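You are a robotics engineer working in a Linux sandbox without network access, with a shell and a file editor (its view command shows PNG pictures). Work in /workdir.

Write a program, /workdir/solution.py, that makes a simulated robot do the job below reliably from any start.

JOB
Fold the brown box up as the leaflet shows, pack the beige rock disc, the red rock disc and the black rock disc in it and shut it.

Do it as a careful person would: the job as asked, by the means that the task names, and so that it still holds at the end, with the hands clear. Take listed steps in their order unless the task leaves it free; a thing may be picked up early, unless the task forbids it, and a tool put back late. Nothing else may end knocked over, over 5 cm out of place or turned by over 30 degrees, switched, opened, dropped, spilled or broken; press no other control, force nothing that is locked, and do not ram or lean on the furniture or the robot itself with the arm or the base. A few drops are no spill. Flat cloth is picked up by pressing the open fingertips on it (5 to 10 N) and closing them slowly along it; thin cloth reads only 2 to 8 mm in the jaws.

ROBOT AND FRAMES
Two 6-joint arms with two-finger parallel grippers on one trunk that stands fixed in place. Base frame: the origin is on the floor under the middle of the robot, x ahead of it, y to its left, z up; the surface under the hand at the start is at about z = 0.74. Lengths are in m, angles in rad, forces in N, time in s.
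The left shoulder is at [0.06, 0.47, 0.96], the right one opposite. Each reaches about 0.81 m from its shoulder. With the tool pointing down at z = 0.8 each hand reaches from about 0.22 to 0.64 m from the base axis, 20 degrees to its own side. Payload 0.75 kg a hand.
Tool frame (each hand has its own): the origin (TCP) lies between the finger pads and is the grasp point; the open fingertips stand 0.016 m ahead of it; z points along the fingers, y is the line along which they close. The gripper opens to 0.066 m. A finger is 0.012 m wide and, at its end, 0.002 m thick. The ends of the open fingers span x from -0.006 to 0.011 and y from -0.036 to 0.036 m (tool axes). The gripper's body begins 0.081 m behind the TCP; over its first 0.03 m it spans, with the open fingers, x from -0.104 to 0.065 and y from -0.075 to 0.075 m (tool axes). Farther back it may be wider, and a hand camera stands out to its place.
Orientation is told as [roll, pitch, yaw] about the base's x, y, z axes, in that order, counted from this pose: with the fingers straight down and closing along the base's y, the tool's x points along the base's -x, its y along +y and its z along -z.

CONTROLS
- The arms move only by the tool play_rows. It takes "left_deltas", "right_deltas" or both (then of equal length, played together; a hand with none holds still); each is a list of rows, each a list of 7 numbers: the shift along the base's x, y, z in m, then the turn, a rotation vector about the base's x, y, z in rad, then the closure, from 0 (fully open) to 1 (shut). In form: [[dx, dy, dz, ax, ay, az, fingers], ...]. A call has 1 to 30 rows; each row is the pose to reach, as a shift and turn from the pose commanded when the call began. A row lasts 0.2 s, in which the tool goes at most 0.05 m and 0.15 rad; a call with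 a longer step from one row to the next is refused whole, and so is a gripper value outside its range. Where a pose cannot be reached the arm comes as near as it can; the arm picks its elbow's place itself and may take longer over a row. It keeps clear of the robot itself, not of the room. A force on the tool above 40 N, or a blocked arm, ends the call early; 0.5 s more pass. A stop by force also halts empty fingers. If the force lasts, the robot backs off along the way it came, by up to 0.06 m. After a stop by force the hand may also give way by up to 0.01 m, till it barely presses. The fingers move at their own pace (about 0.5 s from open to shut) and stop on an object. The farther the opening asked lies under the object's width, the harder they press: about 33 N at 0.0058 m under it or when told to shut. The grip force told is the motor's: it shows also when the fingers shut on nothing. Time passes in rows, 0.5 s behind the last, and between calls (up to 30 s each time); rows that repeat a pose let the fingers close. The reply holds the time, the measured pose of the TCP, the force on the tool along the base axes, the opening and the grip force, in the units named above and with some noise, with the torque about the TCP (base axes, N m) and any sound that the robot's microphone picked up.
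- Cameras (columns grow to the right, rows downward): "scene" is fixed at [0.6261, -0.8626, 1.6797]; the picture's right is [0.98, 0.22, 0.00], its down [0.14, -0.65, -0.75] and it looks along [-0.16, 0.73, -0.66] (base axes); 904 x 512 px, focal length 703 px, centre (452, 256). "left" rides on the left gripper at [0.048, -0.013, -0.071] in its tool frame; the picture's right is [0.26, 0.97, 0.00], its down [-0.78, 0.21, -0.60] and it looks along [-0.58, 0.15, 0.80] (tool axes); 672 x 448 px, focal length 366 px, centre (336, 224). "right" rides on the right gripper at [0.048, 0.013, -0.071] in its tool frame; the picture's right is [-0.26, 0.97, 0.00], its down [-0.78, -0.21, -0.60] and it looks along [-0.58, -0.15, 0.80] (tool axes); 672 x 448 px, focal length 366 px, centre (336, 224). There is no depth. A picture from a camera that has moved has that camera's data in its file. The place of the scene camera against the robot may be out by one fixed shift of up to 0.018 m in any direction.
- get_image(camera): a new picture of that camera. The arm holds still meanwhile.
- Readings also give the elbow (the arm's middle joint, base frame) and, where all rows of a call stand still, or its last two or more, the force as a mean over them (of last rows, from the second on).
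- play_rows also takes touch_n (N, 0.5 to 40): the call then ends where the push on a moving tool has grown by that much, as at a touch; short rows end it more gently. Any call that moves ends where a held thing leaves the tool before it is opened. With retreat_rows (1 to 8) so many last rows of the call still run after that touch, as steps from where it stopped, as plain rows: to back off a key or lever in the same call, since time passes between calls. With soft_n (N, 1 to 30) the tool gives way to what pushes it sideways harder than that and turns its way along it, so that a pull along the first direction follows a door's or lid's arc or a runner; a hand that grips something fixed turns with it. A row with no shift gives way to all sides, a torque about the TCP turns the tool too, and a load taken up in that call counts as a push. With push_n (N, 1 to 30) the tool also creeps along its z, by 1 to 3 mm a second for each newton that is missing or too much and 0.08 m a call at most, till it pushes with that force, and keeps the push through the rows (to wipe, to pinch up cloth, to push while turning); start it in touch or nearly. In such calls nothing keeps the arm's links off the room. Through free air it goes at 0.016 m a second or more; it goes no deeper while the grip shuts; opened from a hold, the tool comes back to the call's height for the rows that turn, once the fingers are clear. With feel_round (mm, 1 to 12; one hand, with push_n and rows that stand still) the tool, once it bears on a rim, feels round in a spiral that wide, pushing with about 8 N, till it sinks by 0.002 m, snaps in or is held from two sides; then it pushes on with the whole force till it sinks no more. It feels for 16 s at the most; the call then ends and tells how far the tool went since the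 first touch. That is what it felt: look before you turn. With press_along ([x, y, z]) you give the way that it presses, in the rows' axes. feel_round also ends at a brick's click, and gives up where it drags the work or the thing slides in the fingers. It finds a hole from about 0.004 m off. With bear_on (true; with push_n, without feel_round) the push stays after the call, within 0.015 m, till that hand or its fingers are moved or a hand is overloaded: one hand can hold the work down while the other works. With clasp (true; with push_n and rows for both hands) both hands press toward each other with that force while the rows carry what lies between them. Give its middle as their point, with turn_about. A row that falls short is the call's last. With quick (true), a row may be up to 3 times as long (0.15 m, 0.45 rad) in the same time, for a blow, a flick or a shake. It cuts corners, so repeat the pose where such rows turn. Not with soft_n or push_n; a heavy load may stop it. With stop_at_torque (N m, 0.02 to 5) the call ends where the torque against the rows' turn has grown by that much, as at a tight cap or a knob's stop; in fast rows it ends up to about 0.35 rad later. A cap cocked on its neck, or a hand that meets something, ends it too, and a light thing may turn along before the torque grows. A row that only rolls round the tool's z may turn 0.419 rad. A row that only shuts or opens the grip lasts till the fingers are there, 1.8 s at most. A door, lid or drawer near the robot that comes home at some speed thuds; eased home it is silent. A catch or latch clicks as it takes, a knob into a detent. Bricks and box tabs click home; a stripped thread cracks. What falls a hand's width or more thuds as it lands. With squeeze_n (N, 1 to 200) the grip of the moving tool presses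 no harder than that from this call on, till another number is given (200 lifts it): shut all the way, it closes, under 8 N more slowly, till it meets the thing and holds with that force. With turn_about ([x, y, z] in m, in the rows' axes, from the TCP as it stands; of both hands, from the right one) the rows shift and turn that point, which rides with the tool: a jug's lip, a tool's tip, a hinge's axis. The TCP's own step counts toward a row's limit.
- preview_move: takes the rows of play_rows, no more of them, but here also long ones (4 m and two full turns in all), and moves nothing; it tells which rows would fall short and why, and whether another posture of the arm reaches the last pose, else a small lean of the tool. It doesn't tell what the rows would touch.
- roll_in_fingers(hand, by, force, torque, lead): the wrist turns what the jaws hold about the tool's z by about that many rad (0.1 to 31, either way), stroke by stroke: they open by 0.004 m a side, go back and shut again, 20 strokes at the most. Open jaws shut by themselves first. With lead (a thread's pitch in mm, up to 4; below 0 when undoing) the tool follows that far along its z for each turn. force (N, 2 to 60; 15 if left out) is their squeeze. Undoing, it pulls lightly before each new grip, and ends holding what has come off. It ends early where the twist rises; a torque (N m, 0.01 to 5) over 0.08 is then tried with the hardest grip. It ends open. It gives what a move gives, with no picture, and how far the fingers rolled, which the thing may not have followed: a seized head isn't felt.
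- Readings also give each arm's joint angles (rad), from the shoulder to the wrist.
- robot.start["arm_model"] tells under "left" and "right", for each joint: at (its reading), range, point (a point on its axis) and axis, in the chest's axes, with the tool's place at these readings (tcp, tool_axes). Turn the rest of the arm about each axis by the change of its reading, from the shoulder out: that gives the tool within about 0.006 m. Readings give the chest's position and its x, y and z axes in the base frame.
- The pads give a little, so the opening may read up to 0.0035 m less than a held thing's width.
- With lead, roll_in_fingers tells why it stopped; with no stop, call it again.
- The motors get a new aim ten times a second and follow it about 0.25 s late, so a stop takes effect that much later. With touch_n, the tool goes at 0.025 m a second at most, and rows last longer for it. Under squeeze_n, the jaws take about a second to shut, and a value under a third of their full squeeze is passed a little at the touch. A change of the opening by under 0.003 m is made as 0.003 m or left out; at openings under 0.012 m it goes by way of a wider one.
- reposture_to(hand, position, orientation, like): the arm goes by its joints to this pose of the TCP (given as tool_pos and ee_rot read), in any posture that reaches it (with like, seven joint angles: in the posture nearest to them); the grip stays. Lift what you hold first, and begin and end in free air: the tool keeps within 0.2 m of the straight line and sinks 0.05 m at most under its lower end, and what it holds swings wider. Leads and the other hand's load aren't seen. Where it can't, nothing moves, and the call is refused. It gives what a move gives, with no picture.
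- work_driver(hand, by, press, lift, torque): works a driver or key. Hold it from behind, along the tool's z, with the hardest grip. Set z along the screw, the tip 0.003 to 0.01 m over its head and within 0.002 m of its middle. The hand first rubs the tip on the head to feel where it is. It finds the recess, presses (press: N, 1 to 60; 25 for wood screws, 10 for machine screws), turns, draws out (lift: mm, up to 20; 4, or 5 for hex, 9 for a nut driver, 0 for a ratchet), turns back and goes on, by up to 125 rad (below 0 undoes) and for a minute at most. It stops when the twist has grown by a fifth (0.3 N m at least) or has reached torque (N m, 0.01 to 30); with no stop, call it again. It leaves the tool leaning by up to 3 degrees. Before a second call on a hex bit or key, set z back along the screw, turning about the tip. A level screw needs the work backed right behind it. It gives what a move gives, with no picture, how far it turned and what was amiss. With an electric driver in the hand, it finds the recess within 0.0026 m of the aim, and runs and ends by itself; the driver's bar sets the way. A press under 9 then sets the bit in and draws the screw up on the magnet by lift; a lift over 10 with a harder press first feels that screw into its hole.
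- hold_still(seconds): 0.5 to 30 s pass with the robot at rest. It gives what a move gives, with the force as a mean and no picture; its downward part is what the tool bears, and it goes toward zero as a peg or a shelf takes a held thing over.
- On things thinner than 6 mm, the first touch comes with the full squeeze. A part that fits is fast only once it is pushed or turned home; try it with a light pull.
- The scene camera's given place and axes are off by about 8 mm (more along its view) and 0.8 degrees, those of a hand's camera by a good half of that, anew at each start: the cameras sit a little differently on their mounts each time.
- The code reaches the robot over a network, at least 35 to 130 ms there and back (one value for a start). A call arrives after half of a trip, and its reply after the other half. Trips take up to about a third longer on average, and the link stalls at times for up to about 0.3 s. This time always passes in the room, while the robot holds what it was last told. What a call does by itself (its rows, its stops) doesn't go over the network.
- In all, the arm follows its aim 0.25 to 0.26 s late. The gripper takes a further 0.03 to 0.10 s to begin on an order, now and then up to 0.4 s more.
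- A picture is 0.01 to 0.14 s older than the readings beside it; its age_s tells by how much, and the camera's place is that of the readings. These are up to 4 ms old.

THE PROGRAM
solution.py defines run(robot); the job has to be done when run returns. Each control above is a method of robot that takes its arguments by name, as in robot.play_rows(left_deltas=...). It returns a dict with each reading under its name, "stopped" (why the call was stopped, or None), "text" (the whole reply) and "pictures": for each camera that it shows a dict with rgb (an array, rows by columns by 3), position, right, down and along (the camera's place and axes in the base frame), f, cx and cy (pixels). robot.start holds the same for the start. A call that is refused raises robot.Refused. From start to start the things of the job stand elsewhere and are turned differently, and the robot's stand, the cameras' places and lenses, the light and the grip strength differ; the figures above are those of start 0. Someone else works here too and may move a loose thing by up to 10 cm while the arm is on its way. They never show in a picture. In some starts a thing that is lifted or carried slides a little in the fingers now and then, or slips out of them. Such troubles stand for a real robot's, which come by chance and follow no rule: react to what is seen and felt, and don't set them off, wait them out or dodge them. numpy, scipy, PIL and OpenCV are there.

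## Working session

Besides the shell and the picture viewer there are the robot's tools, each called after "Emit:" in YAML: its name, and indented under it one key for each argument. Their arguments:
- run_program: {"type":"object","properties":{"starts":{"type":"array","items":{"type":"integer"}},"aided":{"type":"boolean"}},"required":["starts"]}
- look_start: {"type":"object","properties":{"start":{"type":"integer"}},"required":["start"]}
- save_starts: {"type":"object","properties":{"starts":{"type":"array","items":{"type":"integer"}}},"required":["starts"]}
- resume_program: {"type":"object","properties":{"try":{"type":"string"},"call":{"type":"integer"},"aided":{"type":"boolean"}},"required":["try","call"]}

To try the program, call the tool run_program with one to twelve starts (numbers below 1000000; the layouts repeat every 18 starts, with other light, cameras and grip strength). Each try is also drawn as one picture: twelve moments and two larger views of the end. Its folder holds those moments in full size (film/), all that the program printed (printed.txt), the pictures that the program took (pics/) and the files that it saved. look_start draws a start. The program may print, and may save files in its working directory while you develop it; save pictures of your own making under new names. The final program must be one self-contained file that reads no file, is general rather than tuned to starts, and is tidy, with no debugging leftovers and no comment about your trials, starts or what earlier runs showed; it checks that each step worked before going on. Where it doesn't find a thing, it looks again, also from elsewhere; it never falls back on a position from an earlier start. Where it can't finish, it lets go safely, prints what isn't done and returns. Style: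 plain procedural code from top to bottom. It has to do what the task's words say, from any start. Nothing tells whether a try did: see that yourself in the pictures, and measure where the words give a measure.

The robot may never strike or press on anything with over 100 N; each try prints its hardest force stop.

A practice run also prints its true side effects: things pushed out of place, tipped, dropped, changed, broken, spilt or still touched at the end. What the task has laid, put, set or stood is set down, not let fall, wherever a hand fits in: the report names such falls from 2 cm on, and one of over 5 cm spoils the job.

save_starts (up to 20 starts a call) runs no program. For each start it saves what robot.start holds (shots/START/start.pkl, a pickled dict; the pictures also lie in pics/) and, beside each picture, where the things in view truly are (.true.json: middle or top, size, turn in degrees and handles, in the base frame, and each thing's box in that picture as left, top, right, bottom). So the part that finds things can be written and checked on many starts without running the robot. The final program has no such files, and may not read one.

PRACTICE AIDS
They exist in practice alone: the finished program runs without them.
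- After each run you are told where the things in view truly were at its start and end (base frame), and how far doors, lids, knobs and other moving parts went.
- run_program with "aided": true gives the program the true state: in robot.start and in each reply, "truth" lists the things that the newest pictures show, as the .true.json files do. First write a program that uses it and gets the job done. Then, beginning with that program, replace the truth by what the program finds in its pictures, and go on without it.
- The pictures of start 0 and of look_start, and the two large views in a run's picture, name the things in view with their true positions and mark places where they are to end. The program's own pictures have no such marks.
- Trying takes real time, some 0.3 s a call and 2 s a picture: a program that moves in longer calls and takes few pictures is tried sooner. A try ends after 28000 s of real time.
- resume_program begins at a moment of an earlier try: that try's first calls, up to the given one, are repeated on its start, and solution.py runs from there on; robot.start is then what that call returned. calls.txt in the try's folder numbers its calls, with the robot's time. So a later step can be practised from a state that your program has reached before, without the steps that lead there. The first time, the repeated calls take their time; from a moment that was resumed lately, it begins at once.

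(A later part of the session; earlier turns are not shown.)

```bash
cd /workdir && cat src/5_move.py && cat dev/tail.py
```

```text
# ---------------------------------------------------------------- moving

def call(name, **arguments):
    reply = getattr(S['robot'], name)(**arguments)
    if name != 'get_image':
        S['reading'] = reply
        S['clicks'] += ''.join(re.findall('heard:.*', reply['text'])).count('click')
    return reply


def row(pose, width=None, push=None, finger=0.):
    """A pose with the jaws' opening (mm) and a push (N; downward, or a vector in the box frame) of a fingertip."""
    return pose[0], pose[1], width, -UP * push if np.isscalar(push) else push, finger


def command_for(hand, pose, push=None, finger=0.):
    """What to command so that the soft, sticking joints really take a pose and push there."""
    q, limit = inverse(hand, pose)
    if limit < 0 or abs(q - inverse(hand, S['aim'][hand])[0]).max() > 1.2:
        raise Trouble(f'a pose is out of the {hand} arm\'s reach')
    bent = q.copy()
    if push is not None:
        p, R, points, directions = forward(hand, q)
        bent += np.cross(directions, p + R @ (TIP + [0, finger * 1e-3, 0]) - points) @ box_axes() @ push / STIFFNESS
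    S['sense'][hand] = np.clip(S['sense'][hand] + (bent - S['bent'][hand]) / 0.003, -1, 1)
    S['bent'][hand], S['aim'][hand] = bent, pose
    return forward(hand, bent - S['calibration'][hand][:6] - sag(hand, q) + S['bias'][hand] + FRICTION * S['sense'][hand])[:2]


def take_stock(hand):
    """Plans on from where the hand is."""
    S['aim'][hand], S['bent'][hand] = tool(hand), joints(hand) + S['calibration'][hand][:6]


def lose_commands():
    """Any stop sets the commanded poses of both hands to where they are."""
    for hand in HANDS:
        S['command'][hand] = forward(hand, joints(hand) - sag(hand, joints(hand)))[:2]
        S['adrift'].add(hand)


def closure(hand):
    return float(np.clip(1 - S['width'][hand] / OPEN, 0, 1))


def anchor(hand):
    """After a stop the commanded pose is known only roughly; this sets it anew. The hand has to be in free air."""
    p, R = S['command'][hand]
    call('reposture_to', hand=hand, position=p.tolist(), orientation=Rotation.from_matrix(R @ DOWN).as_euler('xyz').tolist(),
         like=np.insert(inverse(hand, (p, R))[0], 2, 0).tolist())
    S['adrift'].discard(hand)


def drive(paths, squeeze=None):
    """Plays a list of poses or rows for each hand, together."""
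    plan, options = [{} for _ in range(max(map(len, paths.values())))], {'squeeze_n': squeeze} if squeeze else {}
    for hand, path in paths.items():
        for k, goals in enumerate(plan):
            p, R, width, push, finger = (*path[min(k, len(path) - 1)], None, None, 0.)[:5]
            S['width'][hand] = S['width'][hand] if width is None else width
            goals[hand] = command_for(hand, (p, R), push, finger), closure(hand)
    while plan:
        rows, reached, last = {hand: [] for hand in plan[0]}, [], dict(S['command'])
        for k, goals in enumerate(plan):
            n = max(len(between(last[hand], goals[hand][0], 0.048, 0.145)) for hand in rows)
            reached += [k] * (n - 1) + [k + 1]
            for hand, (goal, fingers) in goals.items():
                rows[hand] += [(pose, fingers) for pose in between(last[hand], goal, 1, 10, n)]
                last[hand] = goal
        reply = call('play_rows', **options, **{hand + '_deltas': [
            [*(p - S['command'][hand][0]).tolist(), *to_rotvec(R @ S['command'][hand][1].T).tolist(), fingers]
            for (p, R), fingers in rows[hand][:30]] for hand in rows})
        options, played = {}, min(len(reached), 30)
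        if reply['stopped']:
            kept = {hand: (S['command'][hand], closure(hand)) for hand in HANDS}
            lose_commands()
            if 'left the tool' not in reply['stopped']:
                raise Trouble(reply['stopped'])
            played = int(re.search(r'row (\d+)', reply['stopped']).group(1))
            plan = [{**kept, **goals} for goals in plan[reached[played - 1]:] or plan[-1:] * 2]
        elif 'out of reach' in reply['text']:
            lose_commands()
            raise Trouble('an arm fell short')
        else:
            S['command'].update({hand: rows[hand][played - 1][0] for hand in rows})
            plan = plan[reached[played - 1]:]


def move(hand, pose, step=12, width=None):
    """Goes straight to a pose, so many mm in a row."""
    drive({hand: [row(p, width) for p in between(S['aim'][hand], pose, step * 1e-3) + [pose]]})


def raised(pose, high):
    return np.r_[pose[0][:2], max(pose[0][2], TABLE + high * 1e-3)], pose[1]


def route(hand, pose, high):
    """The way to a pose: up to a height (mm), across as the joints go, and down."""
    a, b = raised(S['aim'][hand], high), raised(pose, high)
    qa, qb = inverse(hand, a)[0], inverse(hand, b)[0]
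    n = int(max(np.linalg.norm(b[0] - a[0]) / 0.04, abs(qb - qa).max() / 0.14)) + 1
    across = [raised(forward(hand, qa + (qb - qa) * k / n)[:2], (a[0][2] + (b[0][2] - a[0][2]) * k / n - TABLE) * 1e3)
              for k in range(1, n)]
    return between(S['aim'][hand], a, 0.03) + across + [b] + between(b, pose, 0.025) + [pose]


def joint_error(hand):
    return np.clip(inverse(hand, S['aim'][hand])[0] - S['calibration'][hand][:6] - joints(hand), -0.02, 0.02)


def learn(hand, error):
    S['bias'][hand] = np.clip(S['bias'][hand] + error, -0.018, 0.018)


def travel(hand, pose, width=None, high=90):
    """Takes the empty hand to a pose in free air, and learns from how well it got there."""
    if hand in S['adrift']:
        move(hand, raised(S['aim'][hand], high), 25)
        anchor(hand)
    learn(hand, -0.3 * S['bias'][hand])
    drive({hand: [row(p, width if k > 2 else None) for k, p in enumerate(route(hand, pose, high))]}, 200)
    learn(hand, 0.5 * joint_error(hand))


def trim(hand):
    """Takes out what is left of the error of a hand that touches nothing."""
    for _ in range(3):
        if np.linalg.norm(tool(hand)[0] - S['aim'][hand][0]) < 0.0012:
            break
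        error, sense = joint_error(hand), S['sense'][hand]
        S['sense'][hand] = np.where(abs(error) > 0.002, np.sign(error), sense)
        learn(hand, 0.7 * np.where(S['sense'][hand] * sense > 0, error, 0.5 * error))
        drive({hand: [S['aim'][hand]] * 2})


def choose(hand, options, poses, cost=lambda *option: 0):
    """The option whose poses leave the arm the most room."""
    rated = []
    for option in options:
        path = poses(*option)
        q = np.array([inverse(hand, pose)[0] for pose in path])
        least = min(min(room(hand, pose) for pose in path), 1) - 2 * (abs(np.diff(q, axis=0)) > 2).any()
        rated.append((3 * least - cost(*option) - 0.05 * abs(q[:, 5]).max(), least, option))
    _, least, option = max(rated, default=(0, -1, None))
    if least < 0:
        raise Trouble(f'the {hand} arm has no room to work here')
    return option


def press(hand, pose, force, finger=0.):
    drive({hand: between(S['aim'][hand], pose, 0.004) + [row(pose, None, force * k, finger) for k in (0.3, 0.6, 1, 1)]})


def grip(hand, force):
    """Shuts the jaws where they are; returns what they read."""
    drive({hand: [row(S['aim'][hand], 0)] * 4}, force)
    return opening(hand)


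def lift(hand, by=80, width=None):
    pose = S['aim'][hand]
    drive({hand: [row(pose, width)] * (2 if width is None else 3) + between(pose, shifted(pose, UP * by * 1e-3), 0.016)})


def park(hand):
    """Takes an empty hand away from the box."""
    if S['aim'][hand][0][2] < TABLE + 0.05:
        lift(hand)
    if np.linalg.norm(S['aim'][hand][0] - PARK[hand][0]) > 0.03 or hand in S['adrift']:
        travel(hand, PARK[hand], OPEN, box_height() + 45)


def wait(seconds):
    call('hold_still', seconds=seconds)


# ================= development tail =================
import pickle, copy, time, traceback, os
np.set_printoptions(precision=1, suppress=True, linewidth=230)
D = dict(n=0, looks=[], states={}, truth={}, shots=[], use_truth=False, resume=None, job=None, stop_after=None, first=0, depth=0, keep=True)
TRUE_NAMES = {'left side': 'left', 'right side': 'right', 'front wall': 'front', 'wall top': 'top', 'inner wall': 'inner',
              'back wall': 'back', 'lid flap': 'flap', 'left lid wing': 'left wing', 'right lid wing': 'right wing'}
_call, _look, _run = call, look, run


def call(name, **arguments):
    D['n'] += 1
    try:
        reply = _call(name, **arguments)
    except S['robot'].Refused:
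        D['n'] -= 1
        raise
    if name == 'get_image':
        for t in reply.get('truth') or []:
            D['truth'][t['name'] if t['name'] != 'rock disc' else 'disc %d' % len(D['truth'])] = t
        c = arguments['camera']; shot = reply['pictures'][c]
        D['shots'].append(dict({k: v for k, v in shot.items() if k != 'rgb'}, name=c, joints=None if c == 'scene' else joints(c),
                               png=cv2.imencode('.png', shot['rgb'])[1]))
    else:
        extra = [l for l in reply['text'].split('\n') if not l.startswith(('t:', 'left_', 'right_', 'chest', 'left joints', 'right joints', 'stops so far', 'stopped in'))]
        if reply['stopped'] or extra:
            print('      >>', D['n'], name, reply['stopped'], extra)
    return reply


def true_state():
    T = D['truth']
    folds = {TRUE_NAMES.get(k[10:], k[10:]): t['now'] for k, t in T.items() if 'now' in t and k.startswith('brown box ')}
    pairs = [(p, T[n].get('pivot', T[n]['centre'])[:2]) for n, p in (('brown box', (0, 0)), ('brown box right side', (.0965, 0)), ('brown box left side', (-.0965, 0)),
             ('brown box front wall', (0, -.0615)), ('brown box back wall', (0, .0615))) if n in T]
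    if len(pairs) < 3:
        return None, folds
    A, B = (np.array(v) for v in zip(*pairs)); a, b = A - A.mean(0), B - B.mean(0)
    y = np.arctan2((a[:, 0] * b[:, 1] - a[:, 1] * b[:, 0]).sum(), (a * b).sum())
    return np.r_[B.mean(0) - turn(UP, y)[:2, :2] @ A.mean(0), y], folds


def snapshot():
    return copy.deepcopy({k: ({a: b for a, b in v.items() if a not in ('pictures', 'truth')} if k == 'reading' else v) for k, v in S.items() if k != 'robot'})


def look(expected={}, *a, **k):
    before = snapshot(); D['truth'], D['shots'] = {}, []; t = time.process_time(); trouble = None
    try:
        _look(expected, *a, **k)
    except Trouble as e:
        trouble = e
    for c in ('scene', 'left') if D['use_truth'] else ():
        if not any(s['name'] == c for s in D['shots']):
            picture(c)
    place, folds = true_state()
    if D['keep']:
        D['looks'].append(dict(n=D['n'], by=sys_name(), state=before, expected=dict(expected), shots=D['shots'], place=place, folds=folds,
                               discs=[t['centre'] for k, t in D['truth'].items() if k.startswith('disc ') and 'tray' not in k]))
    old = D.setdefault('folds', {}); shown = {n: '%.0f' % v + ('(%+.0f)' % (S['folds'][n] - v) if abs(S['folds'][n] - v) > 2.5 else '') for n, v in folds.items()
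                                              if abs(v - old.get(n, 0)) > 1.5 or (abs(S['folds'][n] - v) > 5 and not D['use_truth'])}
    old.update({n: folds[n] for n in shown})
    k3 = np.array([1e3, 1e3, 57.3])
    print('    %d look' % D['n'], 'moved', (S['place'] if place is None or not D['use_truth'] else place) * k3 - before['place'] * k3,
          *(() if place is None or D['use_truth'] else ('err', (S['place'] - place) * k3)),
          ', '.join(n + ' ' + v for n, v in shown.items()) if folds else {n: round(S['folds'][n]) for n in expected}, 'cpu %.1f' % (time.process_time() - t), *[f for f in [D.pop('fits', [1])] if min(f) < 0.9])
    if D['use_truth']:
        S['folds'].update(folds)
        S['place'] = S['place'] if place is None else place
    elif trouble:
        raise trouble


def sys_name():
    return traceback.extract_stack()[-3].name


def traced(f):
    def g(*a, **k):
        if f.__name__ not in ('drive',):
            D['states'][D['n']] = D['states'].get(D['n']) or snapshot()
        print('%d t=%.0f %s%s' % (D['n'], S['reading'].get('t', 0), f.__name__, tuple(np.round(x * [1, 1, 57.3 if f.__name__ in ('carry', 'drag') else 1], 3).tolist() if isinstance(x, np.ndarray) else x for x in a if not callable(x))), flush=True)
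        return f(*a, **k)
    return g


for _n in D.get('traced', 'overlook drag hold carry bite_side crease_side roll_ear tuck_ear raise_front roll_front click_front take_front raise_lid take_wing tuck_wing roll_flap pack_disc withdraw'.split()):
    globals()[_n] = traced(globals()[_n])
STEPS = tuple((t, traced(f)) for t, f in STEPS)


def note(hand, tag=''):
    w = opening(hand)
    print('      .', D['n'], tag, hand, tip(hand, w / 2), tip(hand, -w / 2), 'w %.1f' % w, 'F', np.array(S['reading'][hand + '_ft_force']) @ box_axes(),
          'err', (tool(hand)[0] - S['aim'][hand][0]) @ box_axes() * 1e3)


_grip, _press, _begin, _calibrate = grip, press, begin, calibrate


def grip(hand, force):
    w = _grip(hand, force); print('      grip %s %.1f' % (hand, w), (tool(hand)[0] - S['aim'][hand][0]) @ box_axes() * 1e3); return w


def calibrate(pics):
    D['looks'].append(dict(n=D['n'], by='calibrate', state=snapshot(), shots=D['shots']))
    _calibrate(pics); place, _ = true_state()
    print('calibrated', {h: np.degrees(S['calibration'][h][:6]) for h in HANDS}, S['place'] * [1e3, 1e3, 57.3], '' if place is None else (S['place'] - place) * [1e3, 1e3, 57.3])


_spot, _measure = spot_disc, measure


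def spot_disc(pic, colour):
    foot = _spot(pic, colour); T = [np.array(t['centre']) for k, t in D['truth'].items() if k.startswith('disc ') and 'tray' not in k and 'leaflet' not in k]
    print('      spot', colour, pic['name'], None if foot is None else (foot * 1e3, to_box(foot), min(((foot - t)[:2] * 1e3 for t in T[::-1]), key=np.linalg.norm, default=None)))
    return foot


def measure(pics, place, expected):
    out = _measure(pics, place, expected); D.setdefault('fits', []).append(round(float(out[0]), 2)); return out


def begin(robot):
    if not D['resume']:
        return _begin(robot)
    folder, D['n'] = D['resume']
    S.update(pickle.load(open('/workdir/runs/%s/states.pkl' % folder, 'rb'))[D['n']], robot=robot)


def run(robot):
    global STEPS
    STEPS = STEPS[D['first']:D['stop_after']]
    try:
        if D['job']:
            begin(robot); D['job']()
        else:
            _run(robot)
    except Trouble as e:
        print('TROUBLE', e)
    except Exception:
        traceback.print_exc(file=__import__('sys').stdout)
    D['states'][D['n']] = snapshot()
    print('END calls', D['n'], 't', S['reading'].get('t'))
    pickle.dump(D['states'], open('states.pkl', 'wb')); pickle.dump(D['looks'], open('looks.pkl', 'wb'))
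```

```bash
cd /workdir && cat src/6_fold.py
```

```text
# ---------------------------------------------------------------- holding and shifting the box

def astride(point, outward, tilt, finger, s, psi):
    """Pose with a fingertip on a point and the jaws closing in the upright plane along outward.

    The hand leans inward by tilt and sideways by psi; s tells which finger is the outer one.
    """
    outward = np.array(outward, float)
    across = outward * cos(tilt) + UP * sin(tilt)
    return at(point, turn(across, np.radians(psi)) @ axes(outward * sin(tilt) - UP * cos(tilt), s * across), s * finger)


def at_side(side, out, y, z, tilt, finger, s, psi):
    """The same across a side wall's hinge, so far outside it."""
    return astride([-SIDE[side] * (96.5 + out), y, z], [-SIDE[side], 0, 0], tilt, finger, s, psi)


def either_way(leans):
    return [(s, psi) for s in (1, -1) for psi in leans]


def swung(pose, y, angle):
    """A pose turned about the line along X that lies on the table at y."""
    Q, point = turn(box_axes()[:, 0], np.radians(angle)), from_box([0, y, 0])
    return point + Q @ (pose[0] - point), Q @ pose[1]


def riding(pose, place):
    """The poses of a hand that takes the box along to another place."""
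    n = int(np.linalg.norm((place - S['place']) * [1, 1, 0.15]) / 0.008) + 2
    stops = [S['place'] + (place - S['place']) * k for k in np.linspace(0, 1, n)]
    return [(from_box(to_box(pose[0]), stop), box_axes(stop) @ box_axes().T @ pose[1]) for stop in stops]


def hold(hand, point, azimuth, tilt, width, force):
    """Holds the card down on the table with both fingertips."""
    def pose(s, up=0):
        return at([*point, CARD + up], axes(lean(azimuth, tilt), s * heading(azimuth + 90)))

    s, = choose(hand, [(1,), (-1,)], lambda s: [pose(s), pose(s, 50)])
    travel(hand, pose(s, 12), width, 75)
    trim(hand)
    press(hand, pose(s), force)


def carry(place):
    """Takes a standing side wall with the left hand and slides the box to a place; the hand keeps hold."""
    def pose(side, s, psi, r=21):
        angle = S['folds'][side]
        return at_side(side, r * cos(angle), 0, HALF + 1 + r * sin(angle), angle - 90, 0, s, psi)

    way = choose('left', [(side, *way) for side in HANDS if S['folds'][side] > 50 for way in either_way(range(-30, 31, 10))],
                 lambda *way: [pose(*way, 60)] + riding(pose(*way), place)[::2],
                 lambda side, s, psi: 0.02 * abs(psi) + (side == 'right'))
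    travel('left', pose(*way, 60), 30)
    move('left', pose(*way))
    if not 0.8 < grip('left', 30) < 9:
        raise Trouble('the side wall is not in the jaws')
    path = riding(pose(*way), place)
    drive({'left': path + path[-1:]})
    S['place'] = place


def drag(place):
    """Slides the flat blank toward a place, with the left hand's fingertips pressed on its base."""
    def pose(azimuth, tilt, s, up=0):
        return at([0, 30, CARD + up], axes(lean(azimuth, tilt), s * heading(azimuth + 90)))

    way = choose('left', [(azimuth, tilt, s) for azimuth in range(0, 360, 45) for tilt in (0, 20) for s in (1, -1)],
                 lambda *way: [pose(*way, 50)] + riding(pose(*way), place)[::3], lambda azimuth, tilt, s: 0.02 * tilt)
    travel('left', pose(*way, 12), OPEN)
    trim('left')
    press('left', pose(*way), 14)
    drive({'left': [row(stop, None, 14) for stop in riding(pose(*way), place)]})
    S['place'] = place


def holding(hand):
    return tip(hand)[2] < 20


def settle(work):
    """Brings the box to where the arms can do a piece of work."""
    for _ in range(3):
        place = work_place(work)
        if np.allclose(place, S['place']):
            return
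        park('right')
        if max(S['folds'][side] for side in HANDS) > 50:
            carry(place)
            lift('left', 70, 30)
        else:
            drag(place)
            lift('left', 70)
        look()


def pin_blank():
    """Sees to it that the right hand holds the blank where the left can work on it."""
    if not holding('right') or spare('ears', S['place'])[0] < 0:
        settle('ears')
    if not holding('right'):
        park('left')
        hold('right', (15, -125), 115, 48, 50, 12)


# ---------------------------------------------------------------- side walls and ears

SIDE_HEIGHT = 43.3


def side_edge(angle):
    """The outer corner of a side wall's edge: how far outside its hinge, and how high over the base."""
    return np.array([SIDE_HEIGHT * cos(angle) + HALF * sin(angle), SIDE_HEIGHT * sin(angle) - HALF * cos(angle) - HALF])


def biting(side, tilt, width, s, psi, up=0):
    """Pose with the inner fingertip on the base, so placed that the open jaws span the side wall's edge."""
    inside = min(61 - side_edge(S['folds'][side])[0], 47)
    return at_side(side, -inside - 1, 0, CARD + 3 * abs(sin(psi)) + up, tilt, -width / 2 - 1 - (tilt > 0), s, psi)


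def bite_stroke(start, inside):
    """Wall angle, lean and opening along a bite. The edge clings to the outer pad; a steep wall is then pushed over."""
    stroke, height = [], max(side_edge(start)[1], 0)
    for angle in np.arange(start, 140, 0.5):
        edge = side_edge(angle) + [inside, 0]
        tilt = np.degrees(np.arctan2(edge[1], edge[0]) - np.arcsin(min(1, height / np.linalg.norm(edge))))
        if start > 36:
            tilt = np.clip(tilt, 37 * (angle - start) / (105 - start), 37)
        if tilt > 37:
            break
        width = edge @ [cos(tilt), sin(tilt)] if angle < 90 + tilt else (
            (inside * sin(angle) + HALF * cos(angle) + HALF) / sin(angle - tilt))
        stroke.append((angle, tilt, width))
    keys = stroke[:1]
    for key in stroke[1:-1]:
        if key[1] - keys[-1][1] > min(2.6, 0.8 + 0.4 * len(keys)) or keys[-1][2] - key[2] > 1.5:
            keys.append(key)
    return keys + stroke[-1:]


def bite_side(side):
    """With one fingertip standing on the base, the other pad takes the wall's edge and rocks it further up."""
    start = S['folds'][side]
    flat, steep, reach = start < 6, start > 36, side_edge(start)[0]
    first, span = -3 if flat else 1, min(61, 47 + reach)

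    def rocked(tilt, width, under, force):
        return row(biting(side, tilt, min(width, OPEN), s, psi), min(width - under, OPEN), force, -s * width / 2)

    s, psi = choose('left', either_way(range(-25, 26, 5)), lambda *way: [biting(side, t, 60, *way) for t in (-3, 12, 24, 37)],
                    lambda s, psi: 0.03 * abs(psi))
    travel('left', biting(side, first, OPEN, s, psi, 10 + side_edge(start)[1]), OPEN, 70)
    trim('left')
    press('left', biting(side, first, OPEN, s, psi), 20, -s * OPEN / 2)
    force = np.clip(20 + 0.8 * (22 - S['reading']['left_ft_force'][2]), 8, 30)
    drive({'left': [rocked(first, span, 8, force)] * 6}, 10 if flat else 5)
    stroke = bite_stroke(start, span - reach + np.clip(opening('left') - span + (1.5 if flat else 0.7), -5, 4))
    under = 1.5 if steep else 6
    drive({'left': [rocked(tilt, width, under, force) for _, tilt, width in stroke + stroke[-1:] * 2]}, 11 if steep else None)
    rest, slack = 0.58 * (stroke[-1][0] - 12), np.clip(opening('left') - stroke[-1][2], -6, 3) + 2
    back = [(tilt, width + slack) for angle, tilt, width in stroke[::-1] if angle > rest - 4][::2]
    drive({'left': [rocked(*stroke[-1][1:], under, 0.4 * force)] * 2 + [rocked(*key, 0, 0.4 * force) for key in back]
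           + [rocked(back[-1][0], back[-1][1] + more, 0, 0.2 * force) for more in (4, 8, 12)]})
    lift('left', 60)
    look({side: rest})


def can_bite(side):
    return any(min(room('left', biting(side, tilt, 60, *way)) for tilt in (-3, 37)) > 0.6 for way in either_way(range(-25, 26, 5)))


def stand_side(side, pinned):
    for _ in range(9):
        if S['folds'][side] > 58:
            return
        if pinned:
            pin_blank()
        bite_side(side)
    raise Trouble(f'the {side} side does not come up')


def crease_side(side, force):
    """The outer finger takes the standing wall over to the inside and presses it down there for a while."""
    def pose(angle, s, psi, out=0, up=0):
        r = np.interp(angle, [75, 136], [28, 34])
        return at_side(side, r * cos(angle) + HALF * sin(angle) + out, 0,
                       HALF + r * sin(angle) - HALF * cos(angle) + 3 * abs(sin(psi)) + up, 0, OPEN / 2, s, psi)

    start = min(S['folds'][side], 88)
    s, psi = choose('left', either_way(range(-25, 26, 5)),
                    lambda *way: [pose(start, *way, 14, 30), pose(start, *way, 14), pose(151, *way)], lambda s, psi: 0.03 * abs(psi))
    travel('left', pose(start, s, psi, 14, 10), OPEN)
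    trim('left')
    drive({'left': [pose(start, s, psi, out) for out in (13, 7)] + [pose(a, s, psi) for a, in blend([[start], [136]], 5.5)]
           + [row(pose(136 + 15 * k, s, psi), None, force * k, s * OPEN / 2) for k in (0.25, 0.5, 0.75, 1, 1)]})
    wait(10)
    drive({'left': [pose(a, s, psi) for a in np.linspace(151, 100, 7)] + [pose(100, s, psi, 12, up) for up in (5, 25, 50)]})
    look({side: 90, side + ' front ear': -20, side + ' back ear': -20})


def roll_ear(side, end):
    """Takes an ear by its faces and rolls it in as far as the finger between it and the wall allows."""
    name, sx, sy = f'{side} {end} ear', -SIDE[side], 1 if end == 'back' else -1
    start, wall = S['folds'][name], S['folds'][side]

    def pose(angle, s, slant, up=0):
        R, t = folded({side: np.interp(angle, [0, 40], [wall, 87]), name: angle})[name]
        Q = folded({side: 88, name: angle})[name][0]
        return at(R @ [sx * 120.5, sy * 89.3, 0] + t + UP * up, axes(Q @ [-sx * cos(slant), sy * sin(slant), 0], s * Q[:, 2]))

    way = choose('left', either_way((-10, 0, 10, 20)),
                 lambda *way: [pose(start, *way, 40)] + [pose(a, *way) for a in np.linspace(start, 158, 7)],
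                 lambda s, slant: 0.017 * abs(slant))
    travel('left', pose(start, *way, 35), 36)
    trim('left')
    move('left', pose(start, *way))
    if 0.8 < grip('left', 16) < 9:
        drive({'left': [pose(a, *way) for a, in blend([[start], [158], [158]], 8)]})
        wait(2)
        drive({'left': [pose(a, *way) for a, in blend([[158], [84]], 8)]})
        start = 82
    lift('left', 60, 24)
    look({name: start})


def tuck_ear(side, end, goal):
    """With one finger outside the wall, the other draws the rolled ear on, nearly flat against the wall."""
    name, sy = f'{side} {end} ear', 1 if end == 'back' else -1

    def jaws(y, inner, outer, s, psi, z=19):
        return row(at_side(side, inner, sy * (58.3 + y), z, 0, (inner - outer) / 2, s, psi), outer - inner)

    keys = [(16 + 48 * cos(S['folds'][name] - 6) / sin(S['folds'][name] - 6), -35, 15), (2, -35, 14), (-10, -35, 11),
            (-20, -31, 5), (-30, -23, 2), (-35, 42 * sin(goal) / cos(goal) - HALF, HALF)]
    back = [(-35, -18, 2), (-35, -26, 3), (-35, -34, 4), (-36, -42, 5), (-38, -49, 6), (-40, -55, 8)]
    way = choose('left', either_way(range(-15, 16, 5)),
                 lambda *way: [jaws(*keys[k], *way, z) for k in (0, 1, -1) for z in (19, 60)], lambda s, psi: 0.03 * abs(psi))
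    travel('left', jaws(*keys[0], *way, 55)[:2], 50, 70)
    trim('left')
    drive({'left': [jaws(*keys[0], *way, z) for z in (42, 30)] + [jaws(*key, *way) for key in blend(keys + keys[-1:] * 5, 7)]
           + [jaws(*key, *way) for key in back] + [jaws(*back[-1], *way, z) for z in (19, 30, 45, 60, 80)]})
    look({name: 88})


def fold_sides():
    look({side: S['folds'][side] for side in HANDS})
    first = max(HANDS, key=lambda side: (S['folds'][side] > 58, can_bite(side)))
    stand_side(first, not can_bite(first))
    stand_side(OTHER[first], True)
    for side in HANDS:
        for force in (15, 19, 23):
            if S['folds'][side] < 87:
                pin_blank()
                crease_side(side, force)
        if S['folds'][side] < 84:
            raise Trouble(f'the {side} side does not stay up')


def fold_ears():
    for end in ('back', 'front'):
        for side in HANDS:
            name, goal = f'{side} {end} ear', 168 if end == 'back' else 164
            for _ in range(5):
                if S['folds'][name] < 84:
                    pin_blank()
                if S['folds'][name] < 60:
                    roll_ear(side, end)
                elif S['folds'][name] < 84:
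                    tuck_ear(side, end, goal)
                    goal = min(goal + 3, 172)
            if S['folds'][name] < 80:
                raise Trouble(f'the {name} does not stay in')
    lift('right')


# ---------------------------------------------------------------- the front wall

def front_jaws(y, z, tilt, width, force=0, x=22):
    """Row for the right hand across the front wall, told by its lower, outer fingertip."""
    return row(astride([x, y, z], [0, 1, 0], tilt, -width / 2, 1, 27), width, force)


def front_stroke(keys, squeeze=None):
    drive({'right': [front_jaws(*key) for key in blend([(*key, 0)[:5] for key in keys + keys[-1:]], [4, 4, 2.5, 6, 6])]}, squeeze)


def raise_front():
    """The left hand tips the box up for one finger of the right to get under its front, which that then lifts."""
    carry(work_place('front'))
    look(free=False)
    grasp = S['aim']['left']
    tipping = [shifted(swung(grasp, 252, -5 * k), UP * 0.004 * k) for k in (0, 0.25, 0.5, 0.75, 1)]
    drive({'left': tipping + tipping[-1:]})
    travel('right', front_jaws(-180, 16, 50, 60)[:2], 60)
    trim('right')
    front_stroke([(-180, 16, 50, 60), (-165, 12, 50, 60), (-145, 9, 50, 60)], 20)
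    drive({'left': tipping[::-1] + tipping[:1]})
    lift('left', 70, 30)
    look()
    hold_floor()
    front_stroke([(-146, 7, 50, 60), (-143, 14, 50, 56), (-135, 28, 50, 45), (-125, 41, 48, 35), (-113, 53, 45, 26),
                  (-99, 63, 42, 26), (-84, 70, 40, 26), (-70, 73, 38, 26), (-90, 66, 42, 26), (-112, 52, 45, 26),
                  (-135, 36, 45, 26), (-150, 25, 45, 26), (-172, 38, 45, 26), (-190, 30, 45, 26)])
    look({'front': 30}, free=False)


def hold_floor():
    hold('left', (-10, 24), -80, 25, 34, 14)


def roll_front():
    """From under the raised front, one finger rolls the inner wall over it, while the other stands the front up."""
    front_stroke([(-190, 30, 45, 26), (-170, 20, 45, 0), (-140, 18, 47, 0), (-127, 30, 47, 0), (-130, 33.5, 46, 20),
                  (-143, 21, 45, 55), (-133, 23, 45, 62), (-117, 26, 45, 64), (-100, 26, 45, 64), (-86, 23, 45, 64),
                  (-75, 20, 43, 62), (-66.5, 12, 44, 59), (-62.8, 11, 38, 53), (-62.8, 11, 25, 45), (-62.8, 11, 14.5, 36),
                  (-62.8, 11, 6.5, 26)], 12)
    wait(5)
    front_stroke([(-62.8, 11, 6.5, 26), (-67, 12, 2, 38, 3), (-67, 4, 0, 38, 10), (-62.5, 4, 0, 29, 6),
                  (-62.5, 4, 0, 14, 4), (-62.5, 4, 0, 8, 4)], 200)
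    if not 6 < opening('right') < 12:
        raise Trouble('the inner wall did not come down')


def click_front():
    """Draws the inner wall down along the front until its tabs click into their slots."""
    for _ in range(4):
        front_stroke([(-62.5, 4, 0, 8), (-64.5, 5, 0, 15), (-64.5, 18, 0, 15, -3), (-62, 14, 0, 8), (-62, 9, 0, 8, 12)], 12)
        if S['clicks'] >= 2:
            return
    raise Trouble('the tabs did not click')


def fold_front():
    if S['clicks'] < 2:
        raise_front()
        roll_front()
        click_front()
        front_stroke([(-62, 9, 0, 8), (-75, 9, 0, 33), (-75, 9, 0, 33), (-75, 60, 0, 33)], 200)
        park('left')
    S['folds'].update(front=89, top=84, inner=96)
    look(free=False)
    travel('right', front_jaws(-57, 58, 0, 0)[:2], 0, 60)
    trim('right')
    press('right', front_jaws(-57, 46, 0, 0)[:2], 15)
    lift('right', 20)


# ---------------------------------------------------------------- back wall, lid wings and flap

def on_wing(side, s, slant, back, lid, wing, up=0):
    name, sx = side + ' wing', -SIDE[side]
    z = np.array([-sx * sin(slant), -cos(slant), 0])
    return on_panel(name, {'back': back, 'lid': lid, name: wing}, np.array([sx * 109, 183, 0]) - z * up, z, [0, 0, s])


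def roll_wing(side, s, slant, back, lid, start, goal):
    """Rolls a wing that is in the left hand's jaws, and lets it go."""
    rest = 0.55 * (goal - 11)
    drive({'left': [on_wing(side, s, slant, back, lid, a) for a, in blend([[start], [goal], [goal]], 7)]})
    wait(3)
    drive({'left': [on_wing(side, s, slant, back, lid, a) for a, in blend([[goal], [rest], [rest]], 8)]})
    drive({'left': [row(on_wing(side, s, slant, back, lid, rest, up), 24) for up in (0, 0, 0, 10, 25, 45, 70, 90)]})
    look({side + ' wing': rest, 'back': back - 2, 'lid': lid - 8})


def take_front():
    travel('right', front_jaws(-72, 58, 0, 28)[:2], 28, 60)
    trim('right')
    move('right', front_jaws(-72, 12, 0, 28)[:2])
    if not 6 < grip('right', 25) < 12:
        raise Trouble('the front wall is not in the jaws')


def raise_lid():
    """Tips the box forward to get at the left wing, and by it folds the back wall and the lid; then rolls the wing."""
    bends = [(45, 0), (91, 0), (40, 65), (45, 30)]
    s, = choose('left', [(1,), (-1,)], lambda s: [swung(on_wing('left', s, 25, 0, 0, 0, up), -62.8, 45) for up in (45, 0)]
                + [on_wing('left', s, 25, *key) for key in blend([(*b, 0) for b in bends] + [(45, 30, 135), (45, 30, 65)], 10)])
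    grasp, flat = tool('right'), on_wing('left', s, 25, 0, 0, 0)
    drive({'right': [swung(grasp, -62.8, a) for a, in blend([[0], [45], [45]], 4)]})
    travel('left', swung(on_wing('left', s, 25, 0, 0, 0, 45), -62.8, 45), 46, 250)
    trim('left')
    move('left', swung(flat, -62.8, 45))
    caught = 0.8 < grip('left', 25) < 9
    tilts = [a for a, in blend([[45], [0], [0]], 3)]
    lowering = {'right': [swung(grasp, -62.8, a) for a in tilts] + [row(grasp, None, force) for force in (5, 10)]}
    if not caught:
        drive({'left': [row(swung(on_wing('left', s, 25, 0, 0, 0, up), -62.8, 45), 46) for up in (0, 0, 0, 20, 45)]})
        drive(lowering)
        raise Trouble('the left wing is not in the jaws')
    drive({**lowering, 'left': [swung(on_wing('left', s, 25, 45 - a, 0, 0), -62.8, a) for a in tilts]})
    for a, b, seconds in zip(bends, bends[1:], (4, 3, 0.5)):
        drive({'left': [on_wing('left', s, 25, *key, 0) for key in blend([a, b, b], 5)]})
        wait(seconds)
    roll_wing('left', s, 25, *bends[-1], 0, 135)


def take_wing(side):
    slant, goal = (25, 135) if side == 'left' else (10, 120)
    folds = S['folds']['back'], S['folds']['lid']
    start = S['folds'][side + ' wing']
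    s, = choose('left', [(1,), (-1,)], lambda s: [on_wing(side, s, slant, *folds, *key)
                                                  for key in blend([(start, 50), (start, 0), (goal, 0), (65, 0), (65, 90)], 15)])
    travel('left', on_wing(side, s, slant, *folds, start, 45), 40, 185)
    trim('left')
    move('left', on_wing(side, s, slant, *folds, start))
    if not 0.8 < grip('left', 25) < 9:
        raise Trouble(f'the {side} wing is not in the jaws')
    roll_wing(side, s, slant, *folds, start, goal)


def tuck_wing(side, goal):
    """With one finger behind the lid, the other draws the rolled wing on, nearly flat against the lid."""
    name, sx = side + ' wing', -SIDE[side]

    def jaws(x, inner, outer, s, psi, up=0):
        return row(on_panel('lid', S['folds'], [sx * (92.6 + x), 182 + up, (inner + outer) / 2],
                            [sx * sin(psi), -cos(psi), 0], [0, 0, s]), inner - outer)

    keys = [(20 + 34 * cos(S['folds'][name] - 5), 22, -14), (4, 25, -11), (-6, 25, -6), (-15, 22, -3), (-23, 15, -HALF),
            (-26, HALF - 31 * sin(goal) / cos(goal), -HALF)]
    back = [(-25, 12, -2), (-26, 20, -3), (-28, 30, -5), (-30, 42, -10)]
    way = choose('left', either_way(range(-10, 11, 5)),
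                 lambda *way: [jaws(*key, *way, up) for key in (keys[0], keys[-1], back[-1]) for up in (0, 85)],
                 lambda s, psi: 0.03 * abs(psi))
    travel('left', jaws(*keys[0], *way, 40)[:2], 36, 185)
    trim('left')
    drive({'left': [jaws(*keys[0], *way, up) for up in (25, 10)] + [jaws(*key, *way) for key in blend(keys + keys[-1:] * 8, 5)]
           + [jaws(*key, *way) for key in back] + [jaws(*back[-1], *way, up) for up in (0, 15, 35, 60, 85)]})
    look({name: 90})


def fold_wing(side):
    name, goal = side + ' wing', 168
    for _ in range(5):
        if S['folds'][name] < 45:
            take_wing(side)
        elif S['folds'][name] < 84:
            tuck_wing(side, goal)
            goal = 171
    if S['folds'][name] < 82:
        raise Trouble(f'the {name} does not stay in')


def roll_flap(goal):
    """Rolls the flap only so far that it will still spring against the front wall, which keeps the lid shut."""
    start = S['folds']['back'], S['folds']['lid'], S['folds']['flap']

    def pose(s, back, lid, flap, r=18):
        return on_panel('flap', {'back': back, 'lid': lid, 'flap': flap}, [-10, 218 + r, 0], [sin(15), -cos(15), 0], [0, 0, s])

    end = 24, 20, 0.55 * (goal - 14)
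    keys = blend([start, (8, 3, 60), (8, 3, goal), (8, 3, goal), end, end], 5.5)
    s, = choose('left', [(1,), (-1,)], lambda s: [pose(s, *start, 63)] + [pose(s, *key) for key in keys] + [pose(s, *end, 68)])
    travel('left', pose(s, *start, 63), 40, 200)
    trim('left')
    move('left', pose(s, *start))
    if not 0.8 < grip('left', 25) < 9:
        raise Trouble('the flap is not in the jaws')
    drive({'left': [pose(s, *key) for key in keys] + [row(pose(s, *end, r), 26) for r in (18, 18, 18, 28, 43, 68)]})
    look({'back': 18, 'lid': 22, 'flap': end[2]})


def fold_back():
    if S['folds']['left wing'] < 84:
        settle('front')
        take_front()
        if S['folds']['back'] + S['folds']['lid'] < 25:
            raise_lid()
        else:
            drive({'right': [row(S['aim']['right'], None, force) for force in (5, 10)]})
        fold_wing('left')
        lift('right', 70, 30)
        look()


def fold_lid():
    settle('lid')
    park('left')
    hold('right', (30, 4), 112, 31, 64, 20)
    fold_wing('right')
    for goal in (130, 135, 140):
        if S['folds']['flap'] < 52:
            roll_flap(goal)
    if S['folds']['flap'] < 52:
        raise Trouble('the flap does not stay bent')
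    lift('right')
    park('left')
```

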